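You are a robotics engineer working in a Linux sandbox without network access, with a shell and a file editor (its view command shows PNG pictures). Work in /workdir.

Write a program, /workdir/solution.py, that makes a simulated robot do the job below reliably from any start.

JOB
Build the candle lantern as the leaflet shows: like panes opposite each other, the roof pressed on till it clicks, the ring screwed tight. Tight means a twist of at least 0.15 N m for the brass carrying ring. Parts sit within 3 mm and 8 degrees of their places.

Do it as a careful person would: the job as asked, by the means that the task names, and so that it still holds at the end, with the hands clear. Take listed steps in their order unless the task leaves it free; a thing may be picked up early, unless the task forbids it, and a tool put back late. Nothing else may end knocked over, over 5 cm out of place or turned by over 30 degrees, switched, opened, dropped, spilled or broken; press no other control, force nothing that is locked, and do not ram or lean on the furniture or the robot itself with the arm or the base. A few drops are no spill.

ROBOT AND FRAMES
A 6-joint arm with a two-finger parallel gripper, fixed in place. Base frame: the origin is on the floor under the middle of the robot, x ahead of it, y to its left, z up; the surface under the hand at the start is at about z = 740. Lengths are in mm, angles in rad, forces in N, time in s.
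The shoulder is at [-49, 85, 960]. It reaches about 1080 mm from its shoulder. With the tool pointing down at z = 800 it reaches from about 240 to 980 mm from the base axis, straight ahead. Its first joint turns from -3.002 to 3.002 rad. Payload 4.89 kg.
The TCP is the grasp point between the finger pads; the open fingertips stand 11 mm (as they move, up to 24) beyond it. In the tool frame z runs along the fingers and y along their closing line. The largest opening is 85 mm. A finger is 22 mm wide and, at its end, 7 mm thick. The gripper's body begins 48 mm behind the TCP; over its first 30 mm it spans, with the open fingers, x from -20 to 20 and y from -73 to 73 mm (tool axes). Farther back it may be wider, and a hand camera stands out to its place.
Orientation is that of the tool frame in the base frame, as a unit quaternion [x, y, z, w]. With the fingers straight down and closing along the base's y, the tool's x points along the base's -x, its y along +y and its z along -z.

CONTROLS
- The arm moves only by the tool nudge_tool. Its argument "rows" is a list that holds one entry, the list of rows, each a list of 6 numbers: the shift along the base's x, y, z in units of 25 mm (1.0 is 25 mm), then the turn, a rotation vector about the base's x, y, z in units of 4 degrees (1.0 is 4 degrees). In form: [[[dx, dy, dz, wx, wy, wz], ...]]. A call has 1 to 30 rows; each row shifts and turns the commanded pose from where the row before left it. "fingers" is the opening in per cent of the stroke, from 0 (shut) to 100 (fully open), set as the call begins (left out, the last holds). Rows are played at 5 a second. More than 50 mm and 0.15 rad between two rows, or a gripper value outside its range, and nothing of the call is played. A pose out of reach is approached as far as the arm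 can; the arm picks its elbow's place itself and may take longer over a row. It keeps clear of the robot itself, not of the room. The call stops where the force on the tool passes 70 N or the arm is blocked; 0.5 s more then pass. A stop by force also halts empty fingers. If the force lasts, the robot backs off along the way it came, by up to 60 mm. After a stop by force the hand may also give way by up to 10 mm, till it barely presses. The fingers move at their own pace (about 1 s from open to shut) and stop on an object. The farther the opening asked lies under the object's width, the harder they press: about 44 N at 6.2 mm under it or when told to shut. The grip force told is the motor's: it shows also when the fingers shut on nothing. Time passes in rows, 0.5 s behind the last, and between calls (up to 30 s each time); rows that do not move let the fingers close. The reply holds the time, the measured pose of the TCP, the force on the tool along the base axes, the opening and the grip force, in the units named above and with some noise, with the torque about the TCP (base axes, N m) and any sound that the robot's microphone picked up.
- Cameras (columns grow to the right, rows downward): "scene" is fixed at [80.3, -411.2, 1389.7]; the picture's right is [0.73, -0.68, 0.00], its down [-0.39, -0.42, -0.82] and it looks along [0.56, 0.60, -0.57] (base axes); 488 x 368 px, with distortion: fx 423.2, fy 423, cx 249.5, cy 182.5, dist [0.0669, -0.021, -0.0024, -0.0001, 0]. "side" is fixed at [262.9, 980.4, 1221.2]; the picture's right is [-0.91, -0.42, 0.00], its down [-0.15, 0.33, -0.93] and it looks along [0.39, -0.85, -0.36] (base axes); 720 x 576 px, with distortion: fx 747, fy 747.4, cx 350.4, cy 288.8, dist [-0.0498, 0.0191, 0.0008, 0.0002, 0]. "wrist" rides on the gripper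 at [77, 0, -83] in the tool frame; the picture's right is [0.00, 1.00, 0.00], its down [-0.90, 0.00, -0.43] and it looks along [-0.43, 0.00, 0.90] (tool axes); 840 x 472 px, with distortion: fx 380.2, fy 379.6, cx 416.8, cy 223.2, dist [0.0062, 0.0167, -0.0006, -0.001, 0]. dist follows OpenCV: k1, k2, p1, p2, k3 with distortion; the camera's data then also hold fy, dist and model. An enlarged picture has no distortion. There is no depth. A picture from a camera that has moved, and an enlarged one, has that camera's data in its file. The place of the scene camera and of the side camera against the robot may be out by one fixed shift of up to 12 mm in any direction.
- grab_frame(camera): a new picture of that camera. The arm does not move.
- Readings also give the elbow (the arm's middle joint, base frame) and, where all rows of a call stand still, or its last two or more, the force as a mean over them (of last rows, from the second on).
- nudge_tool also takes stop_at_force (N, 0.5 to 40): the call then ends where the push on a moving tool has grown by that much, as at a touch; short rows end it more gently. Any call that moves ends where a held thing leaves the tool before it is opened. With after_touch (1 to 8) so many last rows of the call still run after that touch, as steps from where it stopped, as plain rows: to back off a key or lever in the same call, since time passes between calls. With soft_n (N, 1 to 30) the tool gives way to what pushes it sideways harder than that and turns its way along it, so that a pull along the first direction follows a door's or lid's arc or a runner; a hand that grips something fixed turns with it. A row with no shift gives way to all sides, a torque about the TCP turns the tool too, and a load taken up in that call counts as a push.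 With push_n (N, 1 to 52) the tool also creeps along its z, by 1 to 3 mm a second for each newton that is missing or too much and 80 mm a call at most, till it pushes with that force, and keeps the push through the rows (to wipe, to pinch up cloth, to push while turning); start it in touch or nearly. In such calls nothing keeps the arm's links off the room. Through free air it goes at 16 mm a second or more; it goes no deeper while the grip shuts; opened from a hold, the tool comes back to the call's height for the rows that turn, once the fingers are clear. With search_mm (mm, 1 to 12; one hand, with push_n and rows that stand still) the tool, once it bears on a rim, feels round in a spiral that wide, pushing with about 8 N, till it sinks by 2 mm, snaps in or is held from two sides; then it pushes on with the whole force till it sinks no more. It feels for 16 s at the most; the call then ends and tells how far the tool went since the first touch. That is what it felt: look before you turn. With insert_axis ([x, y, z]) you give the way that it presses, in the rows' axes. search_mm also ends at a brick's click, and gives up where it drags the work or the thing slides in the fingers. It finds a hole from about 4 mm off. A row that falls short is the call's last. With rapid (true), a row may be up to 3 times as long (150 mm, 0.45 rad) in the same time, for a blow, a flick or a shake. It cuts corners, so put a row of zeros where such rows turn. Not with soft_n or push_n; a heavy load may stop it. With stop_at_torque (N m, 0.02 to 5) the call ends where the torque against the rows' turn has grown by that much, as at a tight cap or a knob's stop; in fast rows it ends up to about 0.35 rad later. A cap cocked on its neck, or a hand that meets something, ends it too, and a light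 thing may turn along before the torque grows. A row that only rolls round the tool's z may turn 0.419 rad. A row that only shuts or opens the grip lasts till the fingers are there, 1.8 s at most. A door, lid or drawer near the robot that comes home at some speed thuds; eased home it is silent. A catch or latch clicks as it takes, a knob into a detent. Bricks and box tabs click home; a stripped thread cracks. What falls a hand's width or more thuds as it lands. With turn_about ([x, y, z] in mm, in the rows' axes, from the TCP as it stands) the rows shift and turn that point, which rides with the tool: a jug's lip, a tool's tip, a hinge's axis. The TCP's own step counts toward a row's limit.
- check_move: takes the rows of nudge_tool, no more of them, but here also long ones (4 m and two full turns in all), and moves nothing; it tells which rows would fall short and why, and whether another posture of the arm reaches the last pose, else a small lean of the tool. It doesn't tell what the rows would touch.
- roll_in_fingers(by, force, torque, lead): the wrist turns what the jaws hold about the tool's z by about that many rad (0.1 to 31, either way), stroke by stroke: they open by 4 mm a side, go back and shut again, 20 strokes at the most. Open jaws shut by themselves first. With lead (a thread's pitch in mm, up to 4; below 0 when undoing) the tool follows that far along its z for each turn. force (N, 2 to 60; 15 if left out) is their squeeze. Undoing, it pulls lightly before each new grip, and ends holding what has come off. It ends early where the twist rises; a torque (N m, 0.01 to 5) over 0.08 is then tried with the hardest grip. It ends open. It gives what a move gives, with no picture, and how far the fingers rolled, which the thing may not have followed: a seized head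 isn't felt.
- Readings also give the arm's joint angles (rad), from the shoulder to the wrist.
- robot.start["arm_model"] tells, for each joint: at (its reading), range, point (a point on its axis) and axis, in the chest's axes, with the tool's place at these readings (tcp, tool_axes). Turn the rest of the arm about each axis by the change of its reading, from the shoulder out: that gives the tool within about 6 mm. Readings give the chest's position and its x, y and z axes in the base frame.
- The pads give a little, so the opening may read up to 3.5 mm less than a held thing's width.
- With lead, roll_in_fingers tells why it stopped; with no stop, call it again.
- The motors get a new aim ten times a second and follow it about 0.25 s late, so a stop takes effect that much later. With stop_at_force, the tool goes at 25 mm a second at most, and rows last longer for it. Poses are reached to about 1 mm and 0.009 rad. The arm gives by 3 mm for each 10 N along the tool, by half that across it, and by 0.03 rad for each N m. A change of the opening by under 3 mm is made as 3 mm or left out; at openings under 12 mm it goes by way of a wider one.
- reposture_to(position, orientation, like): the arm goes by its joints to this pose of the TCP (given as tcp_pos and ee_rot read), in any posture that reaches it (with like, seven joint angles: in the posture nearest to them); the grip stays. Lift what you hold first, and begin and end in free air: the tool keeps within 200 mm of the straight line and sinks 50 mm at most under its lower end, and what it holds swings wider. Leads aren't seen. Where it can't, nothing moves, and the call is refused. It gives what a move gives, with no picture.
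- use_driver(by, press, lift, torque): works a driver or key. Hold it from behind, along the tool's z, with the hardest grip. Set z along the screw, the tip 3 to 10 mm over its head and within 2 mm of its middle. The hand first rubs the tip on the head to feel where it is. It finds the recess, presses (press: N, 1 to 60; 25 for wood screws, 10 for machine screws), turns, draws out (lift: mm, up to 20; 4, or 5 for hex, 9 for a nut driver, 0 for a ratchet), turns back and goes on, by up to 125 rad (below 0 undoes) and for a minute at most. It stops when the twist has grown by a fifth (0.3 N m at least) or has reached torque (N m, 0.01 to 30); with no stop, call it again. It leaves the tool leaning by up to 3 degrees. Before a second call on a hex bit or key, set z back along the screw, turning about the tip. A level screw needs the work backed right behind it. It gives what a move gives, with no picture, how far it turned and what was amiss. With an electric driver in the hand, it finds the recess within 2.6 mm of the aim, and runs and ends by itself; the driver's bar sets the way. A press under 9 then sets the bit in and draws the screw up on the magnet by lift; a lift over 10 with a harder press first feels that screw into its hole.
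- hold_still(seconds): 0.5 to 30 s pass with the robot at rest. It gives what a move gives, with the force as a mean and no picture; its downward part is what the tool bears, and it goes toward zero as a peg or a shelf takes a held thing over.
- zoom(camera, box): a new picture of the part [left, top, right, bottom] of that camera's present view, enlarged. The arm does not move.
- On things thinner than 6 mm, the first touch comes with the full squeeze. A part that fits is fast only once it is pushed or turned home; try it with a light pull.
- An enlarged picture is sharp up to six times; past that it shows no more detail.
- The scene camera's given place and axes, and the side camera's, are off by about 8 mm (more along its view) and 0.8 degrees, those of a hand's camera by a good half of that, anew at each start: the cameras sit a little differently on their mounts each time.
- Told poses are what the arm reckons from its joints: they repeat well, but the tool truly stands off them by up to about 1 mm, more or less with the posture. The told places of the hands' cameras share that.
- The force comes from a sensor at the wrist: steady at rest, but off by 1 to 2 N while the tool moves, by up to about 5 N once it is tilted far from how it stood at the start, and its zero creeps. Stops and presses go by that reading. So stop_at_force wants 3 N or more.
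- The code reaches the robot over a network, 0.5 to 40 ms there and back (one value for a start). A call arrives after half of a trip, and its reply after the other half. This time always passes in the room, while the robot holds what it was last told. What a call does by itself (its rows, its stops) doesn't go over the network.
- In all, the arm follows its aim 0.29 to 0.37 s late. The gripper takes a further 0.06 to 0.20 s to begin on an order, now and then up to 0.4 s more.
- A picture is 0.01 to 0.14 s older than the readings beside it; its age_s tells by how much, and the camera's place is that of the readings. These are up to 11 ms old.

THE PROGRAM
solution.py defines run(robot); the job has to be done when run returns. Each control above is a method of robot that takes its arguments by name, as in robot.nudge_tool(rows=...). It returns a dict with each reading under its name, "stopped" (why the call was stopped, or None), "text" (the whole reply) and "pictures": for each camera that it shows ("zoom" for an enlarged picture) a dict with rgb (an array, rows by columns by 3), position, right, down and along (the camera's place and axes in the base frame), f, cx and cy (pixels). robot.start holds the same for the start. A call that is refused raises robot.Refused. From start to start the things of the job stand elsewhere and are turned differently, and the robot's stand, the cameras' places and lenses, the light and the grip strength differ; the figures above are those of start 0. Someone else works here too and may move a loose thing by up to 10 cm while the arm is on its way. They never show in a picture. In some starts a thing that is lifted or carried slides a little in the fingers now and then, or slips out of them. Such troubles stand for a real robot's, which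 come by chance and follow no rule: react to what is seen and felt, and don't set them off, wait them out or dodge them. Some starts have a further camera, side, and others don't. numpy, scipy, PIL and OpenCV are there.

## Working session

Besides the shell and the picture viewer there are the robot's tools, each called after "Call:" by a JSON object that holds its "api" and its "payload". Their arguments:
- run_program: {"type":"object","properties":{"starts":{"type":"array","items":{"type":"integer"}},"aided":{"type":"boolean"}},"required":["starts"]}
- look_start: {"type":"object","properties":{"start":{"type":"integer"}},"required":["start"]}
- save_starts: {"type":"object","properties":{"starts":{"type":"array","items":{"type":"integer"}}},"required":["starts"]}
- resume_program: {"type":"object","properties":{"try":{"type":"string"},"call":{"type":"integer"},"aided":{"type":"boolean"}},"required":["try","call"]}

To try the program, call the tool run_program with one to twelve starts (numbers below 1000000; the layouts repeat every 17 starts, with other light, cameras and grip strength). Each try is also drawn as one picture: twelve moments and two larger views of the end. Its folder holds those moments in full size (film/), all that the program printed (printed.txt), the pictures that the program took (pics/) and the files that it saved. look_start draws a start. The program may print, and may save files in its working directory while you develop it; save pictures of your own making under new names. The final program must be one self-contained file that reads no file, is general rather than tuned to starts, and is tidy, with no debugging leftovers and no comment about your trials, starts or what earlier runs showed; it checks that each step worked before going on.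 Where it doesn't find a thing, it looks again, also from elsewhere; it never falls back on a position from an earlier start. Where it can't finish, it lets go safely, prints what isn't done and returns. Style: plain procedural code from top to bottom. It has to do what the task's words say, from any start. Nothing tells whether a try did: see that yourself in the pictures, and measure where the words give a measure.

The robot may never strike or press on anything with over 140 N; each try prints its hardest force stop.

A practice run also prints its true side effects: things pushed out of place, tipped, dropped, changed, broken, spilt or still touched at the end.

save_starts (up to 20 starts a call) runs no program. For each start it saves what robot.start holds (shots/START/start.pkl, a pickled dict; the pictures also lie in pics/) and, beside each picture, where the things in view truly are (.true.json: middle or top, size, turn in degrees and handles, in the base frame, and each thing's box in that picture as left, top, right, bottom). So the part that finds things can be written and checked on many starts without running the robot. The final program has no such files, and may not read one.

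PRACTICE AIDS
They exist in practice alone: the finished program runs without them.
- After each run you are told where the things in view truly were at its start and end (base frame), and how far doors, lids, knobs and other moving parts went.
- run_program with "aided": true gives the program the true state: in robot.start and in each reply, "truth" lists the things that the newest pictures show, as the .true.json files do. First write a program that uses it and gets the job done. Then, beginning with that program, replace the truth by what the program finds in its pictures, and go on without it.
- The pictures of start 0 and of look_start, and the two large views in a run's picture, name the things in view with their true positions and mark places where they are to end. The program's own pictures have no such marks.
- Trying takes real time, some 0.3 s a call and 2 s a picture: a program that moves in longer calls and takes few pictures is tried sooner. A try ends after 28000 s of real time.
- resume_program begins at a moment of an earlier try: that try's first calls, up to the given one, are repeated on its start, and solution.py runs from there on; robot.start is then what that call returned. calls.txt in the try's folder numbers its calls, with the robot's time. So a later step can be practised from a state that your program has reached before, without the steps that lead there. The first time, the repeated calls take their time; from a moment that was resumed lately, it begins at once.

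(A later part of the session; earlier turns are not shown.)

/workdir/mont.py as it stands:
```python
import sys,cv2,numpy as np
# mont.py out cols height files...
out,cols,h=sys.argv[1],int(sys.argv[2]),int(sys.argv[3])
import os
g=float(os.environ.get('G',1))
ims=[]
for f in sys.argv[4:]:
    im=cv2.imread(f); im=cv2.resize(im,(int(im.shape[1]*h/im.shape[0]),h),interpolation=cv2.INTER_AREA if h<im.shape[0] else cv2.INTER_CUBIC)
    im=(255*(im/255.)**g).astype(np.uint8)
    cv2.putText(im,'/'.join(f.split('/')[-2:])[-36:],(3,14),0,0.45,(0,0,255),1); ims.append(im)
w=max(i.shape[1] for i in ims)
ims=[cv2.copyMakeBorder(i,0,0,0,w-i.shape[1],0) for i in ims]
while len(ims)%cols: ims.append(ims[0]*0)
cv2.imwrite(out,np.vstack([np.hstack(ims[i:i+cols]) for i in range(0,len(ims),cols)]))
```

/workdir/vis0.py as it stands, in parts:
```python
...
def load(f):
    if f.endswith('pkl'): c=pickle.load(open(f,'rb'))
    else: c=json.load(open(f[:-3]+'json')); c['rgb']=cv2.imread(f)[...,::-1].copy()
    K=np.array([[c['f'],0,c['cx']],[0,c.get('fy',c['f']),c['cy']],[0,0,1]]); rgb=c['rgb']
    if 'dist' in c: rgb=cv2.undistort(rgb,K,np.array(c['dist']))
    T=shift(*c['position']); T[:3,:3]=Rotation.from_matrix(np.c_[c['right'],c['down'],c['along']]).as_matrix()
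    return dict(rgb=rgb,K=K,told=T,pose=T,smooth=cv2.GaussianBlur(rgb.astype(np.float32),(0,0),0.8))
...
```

View /workdir/v/a.png

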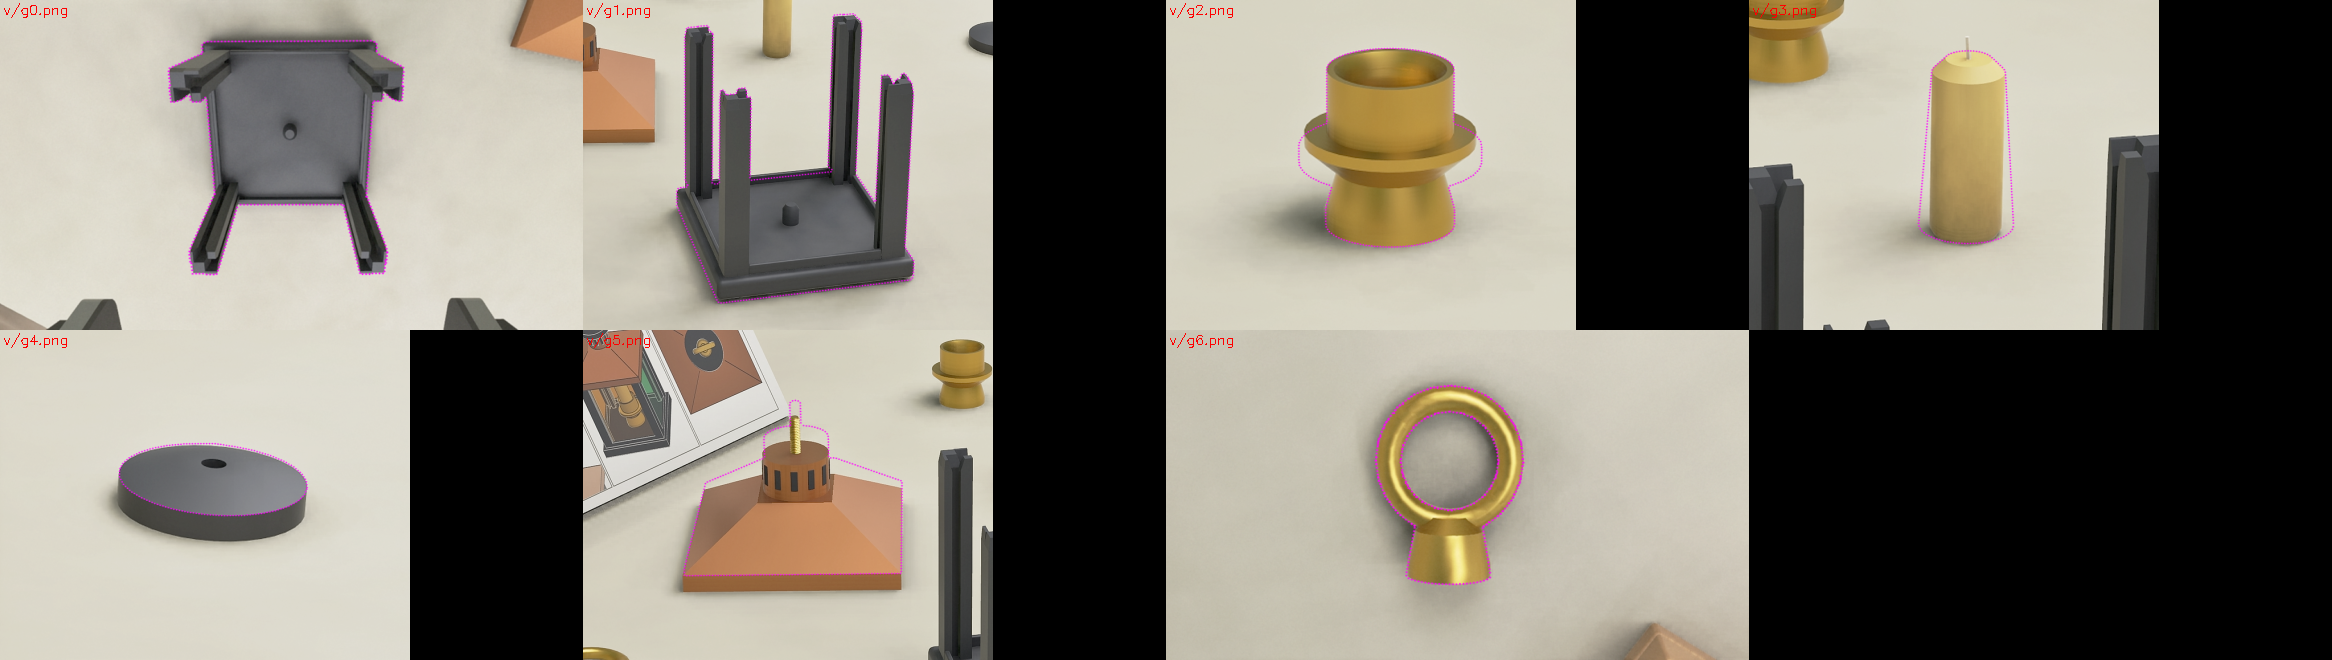

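```bash
cd /workdir && ls && cat motion0.py
```

```text
E0.pkl
aided1.py
aided2.py
aided3.py
aided4.py
lib0.py
list.py
mont.py
motion0.py
pics
runs
shots
solution.py
start0
t1.py
t2.py
v
vis0.py
import numpy as np, cv2, pickle
from scipy.spatial.transform import Rotation
def shift(x=0.0,y=0.0,z=0.0):
    T=np.eye(4); T[:3,3]=x,y,z; return T
def turn(axis,deg):
    T=np.eye(4); T[:3,:3]=Rotation.from_euler(axis,deg,degrees=True).as_matrix(); return T
def wrap(a,m=360.0): return (a+m/2)%m-m/2
inv=np.linalg.inv
DOWN=turn('y',180)
S={}
def tool():
    T=shift(*S['r']['tcp_pos']); T[:3,:3]=Rotation.from_quat(S['r']['ee_rot']).as_matrix(); return T
def bearing(p): return np.degrees(np.arctan2(p[1],p[0]-60))
def stretch(T):
    w=T[:3,3]-242*T[:3,2]-[60,0,960]
    q=np.arctan2(w[1],w[0])-np.arcsin(min(1,134/np.hypot(*w[:2])))
    v=np.array([-np.sin(q),np.cos(q),0]); d=np.cross(T[:3,2],v)
    return np.linalg.norm(w-134*v-100*d/np.linalg.norm(d))
def leaned(T):
    b=bearing(T[:3,3])
    for a in np.arange(0,45,0.5):
        U=T.copy(); U[:3,:3]=(turn('z',b)@turn('y',-a)@turn('z',-b)@T)[:3,:3]
        if stretch(U)<806: break
    return U
def nudge(rows,**kw):
    S['r']=r=S['robot'].nudge_tool(rows=[[list(map(float,x)) for x in rows]],**kw)
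    extra=[l[:150] for l in r['text'].split('\n') if l.split(':')[0] not in ('time','tcp_pos','ee_rot','ft_force','moment','opening','grip_force','joint angles','elbow','chest position','chest axes',"joints allow a turn about the tool's z of",'mean force') and 'as much as was asked' not in l]
    if extra: print('   !!',r['time'],r['tcp_pos'],r['opening'],extra)
    return r
def move(T,step=40,**kw):
    A=tool(); d=T[:3,3]-A[:3,3]; w=Rotation.from_matrix(T[:3,:3]@A[:3,:3].T).as_rotvec()
    n=int(max(1,np.ceil(np.linalg.norm(d)/step),np.ceil(np.linalg.norm(w)/0.08)))
    rows=[]; P=A
    for k in range(1,n+1):
        U=shift(*(A[:3,3]+d*k/n)); U[:3,:3]=Rotation.from_rotvec(w*k/n).as_matrix()@A[:3,:3]; U=leaned(U)
        row=np.r_[(U[:3,3]-P[:3,3])/25,Rotation.from_matrix(U[:3,:3]@P[:3,:3].T).as_rotvec(degrees=True)/4]; P=U
        m=int(np.ceil(np.linalg.norm(row[3:])/2+1e-9)); rows+=[row/m]*m
    rows.append(np.zeros(6))
    for k in range(0,len(rows),30):
        r=nudge(rows[k:k+30],**kw)
        if r['stopped']: break
    return r
def fine(T):
    for i in range(4):
        move(T)
        if np.linalg.norm(tool()[:3,3]-T[:3,3])<0.5: break
def at_z(T,z):
    U=T.copy(); U[2,3]=z; return U
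def tip(w): return np.sqrt(57.5**2-(w/2-5.5)**2)-33
def grip(w): return nudge([[0]*6]*2,fingers=float(np.clip(w/0.85,0,100)))
```

```bash
cd /workdir && cat vis0.py && cat t2.py
```

```text
from motion0 import *
from scipy.optimize import least_squares
from scipy.ndimage import gaussian_filter1d
import json
def load(f):
    if f.endswith('pkl'): c=pickle.load(open(f,'rb'))
    else: c=json.load(open(f[:-3]+'json')); c['rgb']=cv2.imread(f)[...,::-1].copy()
    K=np.array([[c['f'],0,c['cx']],[0,c.get('fy',c['f']),c['cy']],[0,0,1]]); rgb=c['rgb']
    if 'dist' in c: rgb=cv2.undistort(rgb,K,np.array(c['dist']))
    T=shift(*c['position']); T[:3,:3]=Rotation.from_matrix(np.c_[c['right'],c['down'],c['along']]).as_matrix()
    return dict(rgb=rgb,K=K,told=T,pose=T,smooth=cv2.GaussianBlur(rgb.astype(np.float32),(0,0),0.8))
def twist(v):
    T=shift(*v[:3]); T[:3,:3]=Rotation.from_rotvec(v[3:6],degrees=True).as_matrix(); return T
def apply(T,P): return P@T[:3,:3].T+T[:3,3]
def project(K,T,P):
    q=apply(T,P)@K.T; return q[...,:2]/np.maximum(q[...,2:],1)
def lathe(*prof,n=32):
    a=np.arange(n)*2*np.pi/n
    return np.vstack([np.c_[r*np.cos(a),r*np.sin(a),np.full(n,z)] for r,z in prof])
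def stack(*levels): return np.array([(x,y,z) for x0,x1,y0,y1,z in levels for x in (x0,x1) for y in (y0,y1)],float)
def square(*levels): return stack(*[(-h,h,-h,h,z) for h,z in levels])
BALL=lathe(*[(np.cos(a),np.sin(a)) for a in np.radians(np.arange(-90,91,22.5))],n=16)
def rounded(P,r): return (P[:,None]+r*BALL).reshape(-1,3)
def m_frame(g):
    h,r,z0,z1,o,i,top,ch=g
    post=[stack((43.5,o,43.5,o,14),(43.5,o,43.5,o,ch),(45.5,o-1,45.5,o-1,top)),stack((49,o,i,45.5,14),(49,o,i,45.5,ch),(51,o-.5,i,45.5,top)),stack((i,45.5,49,o,14),(i,45.5,49,o,ch),(i,45.5,51,o-.5,top)),stack((i,45,i,45,14),(i,45,i,45,ch),(i,43,i,43,top))]
    return [rounded(square((h-r,z0+r),(h-r,z1-r)),r)]+[apply(turn('z',a),p) for a in (0,90,180,270) for p in post]
def m_cup(g):
    r0,z0,r1,z1,rf,z2,z3,r2,top=g
    return [lathe((r0,0),(r0,z0),(r1,z1)),lathe((r1,z1),(rf,z2),(rf,z3)),lathe((r2,z3),(r2,top))]
def m_candle(g):
    r0,z0,r,z1,r1,top=g; return [lathe((r0,0),(r,z0),(r,z1),(r1,top))]
def m_cowl(g):
    r,z,r1,top=g; return [lathe((r,0),(r,z),(r1,top))]
def m_roof(g):
    h,z,h1,z1,r,z2,top=g; return [square((h,0),(h,z),(h1,z1)),lathe((r,z1),(r,z2)),lathe((3,z2),(3,top-1),(2,top))]
def m_ring(g):
    r0,r1,z1,r2,z2,R,r,zc=g
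    a=np.radians(np.arange(0,361,15)); c=np.c_[R*np.cos(a),0*a,zc+R*np.sin(a)]
    return [lathe((r0,0),(r1,z1),(r2,z2))]+[rounded(c[k:k+2],r) for k in range(len(c)-1)]
def outline(view,model,T,gap=5):
    M=inv(view['pose'])@T; H,W=view['rgb'].shape[:2]; mask=np.zeros((H,W),np.uint8); I=[];J=[];off=0
    V=np.vstack(model); uv=project(view['K'],M,V)
    for p in model:
        h=off+cv2.convexHull(uv[off:off+len(p)].astype(np.float32),returnPoints=False)[:,0]; off+=len(p)
        cv2.fillConvexPoly(mask,np.round(uv[h]*16).astype(np.int32),1,shift=4); I+=list(h); J+=list(np.roll(h,-1))
    I=np.array(I);J=np.array(J); d=uv[J]-uv[I]; L=np.linalg.norm(d,axis=1); cum=np.r_[0,np.cumsum(L)]
    s=np.arange(gap/2,cum[-1],gap); k=np.searchsorted(cum,s)-1; t=((s-cum[k])/L[k])[:,None]
    p=uv[I[k]]+t*d[k]; n=np.c_[d[k,1],-d[k,0]]/L[k,None]
    if 'hide' in view: mask|=view['hide']
    q=np.round(p+2*n).astype(int); ok=(q[:,0]>5)&(q[:,0]<W-5)&(q[:,1]>5)&(q[:,1]<H-5); ok[ok]=mask[q[ok,1],q[ok,0]]==0
    return I[k][ok],J[k][ok],t[ok],p[ok],n[ok]
def edges(view,p,n,reach,like):
    s=np.arange(-reach-4,reach+5.0); q=(p[:,None]+s[None,:,None]*n[:,None]).astype(np.float32)
    prof=cv2.remap(view['smooth'],q[...,0],q[...,1],cv2.INTER_LINEAR,borderMode=cv2.BORDER_REPLICATE)
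    g=np.linalg.norm(np.gradient(prof,axis=1),axis=2); m=like(prof)
    sc=(g*(0.05+np.roll(m,3,1))*(1.15-np.roll(m,-3,1))*np.exp(-0.5*(s/reach)**2))*((g>=np.roll(g,1,1))&(g>=np.roll(g,-1,1)))
    k=4+sc[:,4:-4].argmax(1); a=np.arange(len(k)); l,c,r=g[a,k-1],g[a,k],g[a,k+1]
    return s[k]+np.clip(0.5*(l-r)/np.minimum(l-2*c+r,-1e-3),-1,1), sc[a,k]
def dark(c): return (c.max(-1)<110)*1.0
def warm(c): return (np.log((c[...,0]+10)/(c[...,2]+10))>0.42)*1.0
def draw(view,model,T,res=None):
    im=(255*(view['rgb'][...,::-1]/255.)**0.7).astype(np.uint8).copy(); p=outline(view,model,T)[3]
    for u in p: cv2.circle(im,tuple(np.round(u*16).astype(int)),12,(255,0,255),-1,cv2.LINE_AA,4)
    return im
from vis0 import *
np.set_printoptions(precision=2,suppress=True,linewidth=150)
D='runs/003_start0/'
def joint(views,mk,g,T,E,like,gfree,Efree,Tfree=(0,1,5),reaches=(6,4,2,1,.6,.5),camfree=False):
    g=np.array(g,float); g0=g.copy(); Es=[np.eye(4) for v in views]
    for it,re in enumerate(reaches):
        C=[]
        for v,e in zip(views,Es):
            v['pose']=v['told']@(e if v.get('fixed') else E)
            I,J,t,p,n=outline(v,mk(g),T); sc=v['K'][0,0]/(inv(v['pose'])@T)[2,3]
            d,w=edges(v,p,n,max(3,int(re*sc*(3 if v.get('fixed') and it<2 else 1))),like); ok=w>3; C.append((I[ok],J[ok],t[ok],(p+d[:,None]*n)[ok],n[ok],sc))
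        def un(x):
            a=np.zeros(6); a[list(Tfree)]=x[:len(Tfree)]; x=x[len(Tfree):]
            gg=g.copy(); 
            if it>=2: gg[gfree]+=x[6:6+len(gfree)]
            y=x[6+len(gfree):].reshape(-1,4)
            return T@twist(a),E@twist(x[:6]*Efree),gg,[e@twist(np.r_[k[:3],0,0,k[3]]) for e,k in zip(Es,y)]
        def res(x):
            T1,E1,g1,E2=un(x); V=np.vstack(mk(g1)); out=[]
            for v,e,(I,J,t,q,n,sc) in zip(views,E2,C):
                out.append(((project(v['K'],inv(v['told']@(e if v.get('fixed') else E1))@T1,V[I]*(1-t)+V[J]*t)-q)*n).sum(1)/sc)
            return np.concatenate(out+[x*0.02,(g1-g0)*0.02])
        o=least_squares(res,np.zeros(len(Tfree)+6+len(gfree)+4*len(views)),loss='cauchy',f_scale=re/4,max_nfev=15)
        T,E,g,Es=un(o.x)
    print(mk.__name__,'T',T[:3,3],Rotation.from_matrix(T[:3,:3]).as_euler('ZXY',degrees=True),'g',g,'med',np.median(abs(o.fun)).round(3),'E',E[:3,3],Rotation.from_matrix(E[:3,:3]).as_rotvec(degrees=True))
    return T,E,g,Es
if __name__=='__main__':
    views=[load(D+f'framez{k}.pkl') for k in range(4)]
    T,E,g,_=joint(views,m_frame,[58,2.5,2,14,53,39,122,116],shift(567,228,740)@turn('z',38),np.eye(4),dark,[],1)
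    views+=[load(D+f'post{k}.pkl') for k in range(3)]+[dict(load('runs/002_start0/side_frame.pkl'),fixed=1)]
    T,E,g,Es=joint(views,m_frame,g,T,E,dark,[0,1,2,3,4,5,6,7],1,reaches=(3,2,1,1,.6,.5))
    pickle.dump((E,Es[-1]),open('E0.pkl','wb'))
    ims=[draw(v,m_frame(g),T) for v in (views[0],views[-1])]
    for n,mk,g,T,like,fr in [('cup',m_cup,[15.5,4,12,15,21,21.5,24,15.4,40],shift(800,-142,740),warm,(0,1)),('candle',m_candle,[10,1,11,52,7,56],shift(688,-37,740),warm,(0,1)),('cowl',m_cowl,[27,8,7,13],shift(535,-133,740),dark,(0,1)),('roof',m_roof,[60,9,21,36,19,58,80],shift(783,116,740)@turn('z',27),warm,(0,1,5)),('ring',m_ring,[10.5,8.5,12,4.5,16,16,3,28],shift(798,300,747)@turn('z',-21)@turn('x',99)@shift(z=-23.5),warm,range(6))]:
        views=[load(D+f'{n}z{k}.pkl') for k in range(2)]+[dict(load(f'runs/002_start0/side_{n}.pkl'),fixed=1)]*(n!='ring')
        if n!='ring': views[-1]['told']=views[-1]['told']@Es[-1]
        T,_,g,_=joint(views,mk,g,T,E,like,list(range(len(g))),0,fr,reaches=(2,1.5,2,1.5,1,.6,.4))
        ims.append(draw(views[-1],mk(g),T))
    for k,im in enumerate(ims): cv2.imwrite(f'v/g{k}.png',im)
```

```bash
cd /workdir && sed -n '/^def run/,$p' aided4.py; echo ------; cat aided2.py | sed -n '/^def run/,$p'; echo -----; cat aided3.py | sed -n '/^def run/,$p'
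```

```text
def run(robot):
    S['robot']=robot; S['r']=robot.start; H=1010
    known={}
    F=truth('frame')[0]
    for name,w,h,op,seat,rim,slot in [('cup',31,27,55,14,30,None),('beeswax',22,32,50,38,58,None),('amber',3,84,24,14,126,0),('amber',3,84,24,14,126,180),('green',3,84,24,14,126,90),('green',3,84,24,14,126,270),('roof',38,37,62,114,126,None),('cowl',54,1.5,76,172,198,None)]:
      for attempt in range(3):
        L=[t for t in truth(name,near=np.array([0,0,800])) if t['foot_top_z'][0]<750 and t['tilt']<8] or [t for t in robot.start['truth'] if name in t['name'] and attempt==0]
        if not L: print(name,'none'); break
        t=L[0]
        for look in range(2):
            c=np.array(t['centre']); b=bearing(c)
            yaw=b+wrap(t['yaw']-b,180 if slot is not None else 90) if slot is not None or name=='roof' else b
            P=shift(c[0],c[1],t['foot_top_z'][0])@turn('z',yaw)
            for lean in range(0,40,2):
                G=shift(z=h+8)@turn('y',-lean)@shift(z=tip(w)-8)@DOWN
                if stretch(shift(z=30)@P@G)<805: break
            if look==0:
                move(at_z(P@G,H),fingers=op/0.85); move(shift(z=90)@P@G)
                u=(truth(name,'wrist',c) or [t])[0]
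                if u['centre']!=t['centre']: print('MOVED',name,t['centre'],t['yaw'],u['centre'],u['yaw'],S['r']['time'])
                t=u
        print(name,'lean',lean)
        move(shift(z=30)@P@G); fine(P@G); grip(0); rel('grip',name)
        move(shift(z=30)@P@G,step=10); move(at_z(P@G,H)); rel('up',name)
        if S['r']['opening']<1: continue
        for look in range(2):
            b=bearing(F['centre']); Q=shift(F['centre'][0],F['centre'][1],740)
            if slot is None: Q=Q@turn('z',b+wrap(F['yaw']-b,90))
            else: Q=Q@turn('z',F['yaw']+slot)@shift(y=47)@turn('z',b+wrap(F['yaw']+slot-b,180)-F['yaw']-slot)
            move(at_z(Q@G,H))
            if look==0:
                U=(truth('frame','wrist') or [F])[0]
                if U['centre']!=F['centre']: print('FRAME MOVED',F['centre'],U['centre'],U['yaw'])
                F=U
        if S['r']['opening']<1: rel('lost',name); continue
        fine(Q@shift(z=rim)@G); rel('over',name)
        move(Q@shift(z=seat-4)@G,step=3,stop_at_force=8); print('   seat',round((tool()@inv(G))[2,3]-740-seat,1))
        if name=='roof':
            for f in (15,25,35,45):
                if 'snap' in nudge([[0]*6]*6,push_n=f)['text']: print('   snap',f); break
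        grip(w+14); move(at_z(tool(),H)); break
------
def run(robot):
    S['r']=robot.hold_still(seconds=0.5)
    robot.start['pictures'].update(robot.grab_frame(camera='side')['pictures'])
    t=truth(robot,'ring')[0]; h=t['yaw']-90
    c=np.array(t['centre'])+Rz(h)@[4.5,0,0]
    R=Rz(h)@DOWN
    go(robot,[c[0],c[1],1040],R,fingers=62)
    fine(robot,np.array([c[0],c[1],790]),R)
    pr('at',fine(robot,np.array([c[0],c[1],741+tip(38)]),R))
    pr('grip',grip(robot,0)); up(robot,1040); print(truth(robot,'ring'))
    shot(robot,'a',S['r']['tcp_pos'],50,('side','wrist'))
    h=-11; R=Rz(h)@DOWN; c=np.array([560,-100,745.5])
    go(robot,[c[0],c[1],1040],R); fine(robot,np.array([c[0],c[1],775]),R)
    pr('down',down(robot,20,1.5,5)); grip(robot,52); up(robot,850); 
    t=truth(robot,'ring'); print(t)
    G=np.array([-7.5,0,tip(38)-3.5])
    R=Rz(h)@Ry(54)@DOWN
    pr('tilt',go(robot,c-R@G+[0,0,60],R))
    pr('near',fine(robot,c-R@G+[0,0,12],R)); grip(robot,44)
    pr('touch',down(robot,20,1,4)); p,Rn=pose(S['r']); print('G at',p+Rn@G)
    nud(robot,[[0,0,1/25,0,0,0]])
    pr('grip',grip(robot,0));  shot(robot,'b',S['r']['tcp_pos'],50,('side','wrist'))
    pr('up',go(robot,c-R@G+[0,0,80],R,step=15))
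    R=Rz(h)@Ry(-45)@DOWN
    pr('tilt',go(robot,c-R@G+[0,0,80],R)); print(truth(robot,'ring'))
    fine(robot,c-R@G+[0,0,32],R)
    pr('touch',down(robot,20,1,4)); p,Rn=pose(S['r']); print('G at',p+Rn@G)
    shot(robot,'c',S['r']['tcp_pos'],90,('side','wrist'))
    grip(robot,52); print(truth(robot,'ring'))
    up(robot,850); R=Rz(h)@DOWN; go(robot,[c[0],c[1],850],R)
    shot(robot,'d',c,50,('side','wrist'))
    t=[t for t in robot.grab_frame(camera='wrist')['truth'] if 'ring' in t['name']][0]; print(t); c=t['centre']
    fine(robot,np.array([c[0],c[1],768-10+tip(38)]),R); pr('grip',grip(robot,0)); up(robot,1040)
    R=Rz(110)@DOWN
    go(robot,[567.2,228,1040],R); shot(robot,'e',S['r']['tcp_pos'],50,('side','wrist'))
    pr('over',fine(robot,np.array([567.2,228,934+18+tip(38)+6]),R))
    pr('touch',down(robot,20,1,5));print(truth(robot,'ring'))
    shot(robot,'f',S['r']['tcp_pos'],60,('side','wrist'))
-----
def run(robot):
    S['r']=robot.hold_still(seconds=0.5)
    robot.start['pictures'].update(robot.grab_frame(camera='side')['pictures'])
    def pr(s,r): print(s,r['tcp_pos'],round(np.degrees(np.arctan2(-pose(r)[1][0,1],pose(r)[1][1,1])),1),r['ft_force'],r['moment'],r['opening'],(r['stopped'] or '')[:60],r.get('heard'))
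    def tr(): print([(t['name'][-5:],t['centre'][2],t['yaw'],t['tilt']) for t in robot.grab_frame(camera='side')['truth'] if t['name'][-4:] in('ring','rame')])
    for k in range(20):
        if k<2: r=nud(robot,[[0,0,0,0,0,-3]]*15,push_n=4,stop_at_torque=0.1)
        else: r=nud(robot,[[0,0,-0.5/25/30,0,0,-1.5]]*30,stop_at_torque=0.1)
        pr('turn',r)
        if k>9: tr()
        if r['stopped']: break
        grip(robot,50); nud(robot,[[0,0,0,0,0,5]]*9); fine(robot,np.array([567.1,227.8,972-0.5*(k+1)]),Rz(110)@DOWN); grip(robot,0)
    for k in range(14):
        r=nud(robot,[[0,0,0,0,0,-1],[0]*6,[0]*6]); pr('t',r); tr()
        if abs(r['moment'][2])>0.6: break
    shot(robot,'f',S['r']['tcp_pos'],60,('side','wrist'))
```

```bash
cd /workdir && rm -f v/a.png && python3 mont.py v/a.png 3 368 shots/0/pics/*wrist.png shots/1/pics/*wrist.png shots/2/pics/*wrist.png shots/0/pics/*scene.png shots/1/pics/*scene.png shots/2/pics/*scene.png; ls shots/0 shots/0/pics; cat shots/0/pics/000_wrist.json; python3 -c "
import pickle
s=pickle.load(open('shots/0/start.pkl','rb'))
print(s.keys()); print(s['arm_model']); print(s['text'])
"
```

```text
shots/0:
pics
start.pkl

shots/0/pics:
000_scene.json
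000_scene.png
000_scene.true.json
000_side.json
000_side.png
000_side.true.json
000_wrist.json
000_wrist.png
000_wrist.true.json
{"position": [201.1, 499.5, 1190.2], "right": [-0.0018, 1.0, 0.0005], "down": [0.9021, 0.0014, 0.4315], "along": [0.4315, 0.0012, -0.9021], "f": 380.2, "cx": 416.8, "cy": 223.2, "fy": 379.6, "dist": [0.0062, 0.0167, -0.0006, -0.001, 0], "model": "radial", "age_s": 0.052}dict_keys(['stopped', 'text', 'time', 'tcp_pos', 'ee_rot', 'ft_force', 'moment', 'opening', 'grip_force', 'joint angles', 'elbow', 'chest position', 'chest axes', 'pictures', 'arm_model'])
{'at': [0.90984, 0.08709, 0.0, 1.57289, 1.65946, 1.57115, 0.90967], 'range': [[-2.96706, 2.96706], [-1.65806, 1.95477], [0.0, 0.0], [0.03491, 2.86234], [-1.15192, 4.76475], [-2.96706, 2.96706], [-3.05433, 3.05433]], 'point': [[60.0, 0.0, 0.0], [-48.9, 84.7, 0.0], [-48.9, 84.7, 0.0], [77.2, 33.5, 423.4], [316.8, 341.7, 388.5], [216.6, 419.7, 388.5], [278.0, 498.6, 288.4]], 'axis': [[0.0, 0.0, 1.0], [-0.7894, 0.6138, 0.0], [0.0, 0.0, 0.0], [-0.7894, 0.6138, 0.0], [0.7894, -0.6138, 0.0], [-0.6138, -0.7894, 0.0006], [0.0, -0.0007, -1.0]], 'slides': [False, False, False, False, False, False, False], 'tcp': [277.9, 498.5, 146.4], 'tool_axes': [[-1.0, -0.0003, 0.0], [-0.0003, 1.0, -0.0007], [0.0, -0.0007, -1.0]]}
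time: 0.0
tcp_pos: [277.9, 498.6, 1106.5]
ee_rot: [0.0, 1.0, 0.0, 0.0]
ft_force: [0.0, 0.0, 0.0]
moment: [0.0, 0.0, 0.0]
opening: 85.2
grip_force: 0.0
joint angles: [0.909, 0.087, 0.0, 1.573, 1.66, 1.571, 0.909]
elbow: [77.2, 33.0, 1382.9]
chest position: [-0.0, 0.1, 960.0]
chest axes: [[1.0, 0.0, 0.0], [0.0, 1.0, 0.0], [0.0, 0.0, 1.0]]
```

View /workdir/v/a.png

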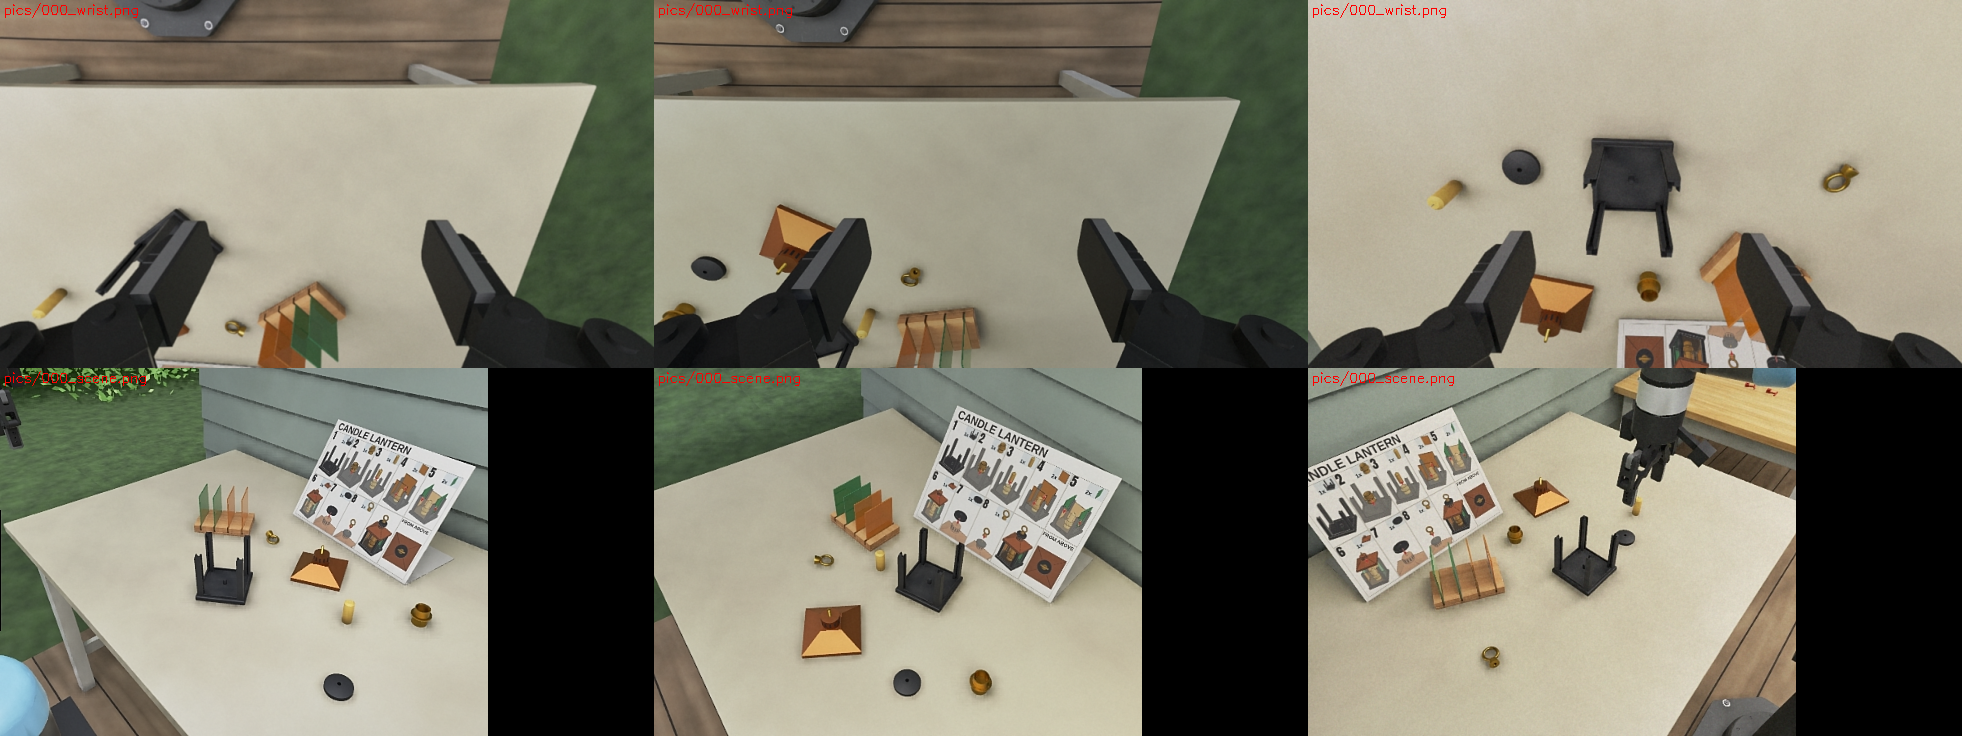

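```bash
cd /workdir && python3 - <<'E'
import re
s=open('t2.py').read()
s=s.replace("dark,[0,1,2,3,4,5,6,7],1,reaches","dark,[0,1,2,4,5,7],1,reaches")
s=s.replace("like,list(range(len(g))),0,fr","like,list(range(len(g)-1)),0,fr")
open('t2.py','w').write(s)
E
time python3 t2.py; rm -f v/a.png; python3 mont.py v/a.png 4 380 v/g[0-6].png
```

```text
m_frame T [567.2  228.02 740.  ] [37.31  0.    0.  ] g [ 58.    2.5   2.   14.   53.   39.  122.  116. ] med 0.12 E [ 3.52  3.01 -0.25] [-0.26 -0.46  0.92]
m_frame T [567.17 228.05 740.  ] [38.  0.  0.] g [ 57.95   3.27  -1.13  14.    53.06  39.1  122.   116.09] med 0.074 E [ 2.4   2.8  -0.04] [-0.26 -0.12  0.27]
m_cup T [ 800.03 -141.69  740.  ] [-0.  0.  0.] g [15.96  3.22 13.03 14.08 20.99 21.08 24.13 15.61 40.  ] med 0.038 E [ 2.4   2.8  -0.04] [-0.26 -0.12  0.27]
m_candle T [688.08 -36.76 740.  ] [-0.  0.  0.] g [ 9.9   2.02 10.99 52.21  7.3  56.  ] med 0.036 E [ 2.4   2.8  -0.04] [-0.26 -0.12  0.27]
m_cowl T [ 535.14 -131.99  740.  ] [-0.  0.  0.] g [27.08  7.82  7.   13.  ] med 0.045 E [ 2.4   2.8  -0.04] [-0.26 -0.12  0.27]
m_roof T [783.02 116.06 740.  ] [26.98  0.    0.  ] g [60.2   9.25 20.97 35.68 19.45 57.61 80.  ] med 0.047 E [ 2.4   2.8  -0.04] [-0.26 -0.12  0.27]
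m_ring T [806.81 321.65 750.53] [160.32  80.22 178.42] g [11.4   8.33 11.18  1.78 15.85 15.06  3.1  28.  ] med 0.1 E [ 2.4   2.8  -0.04] [-0.26 -0.12  0.27]
real	0m6.566s
user	0m11.481s
sys	0m0.226s
```

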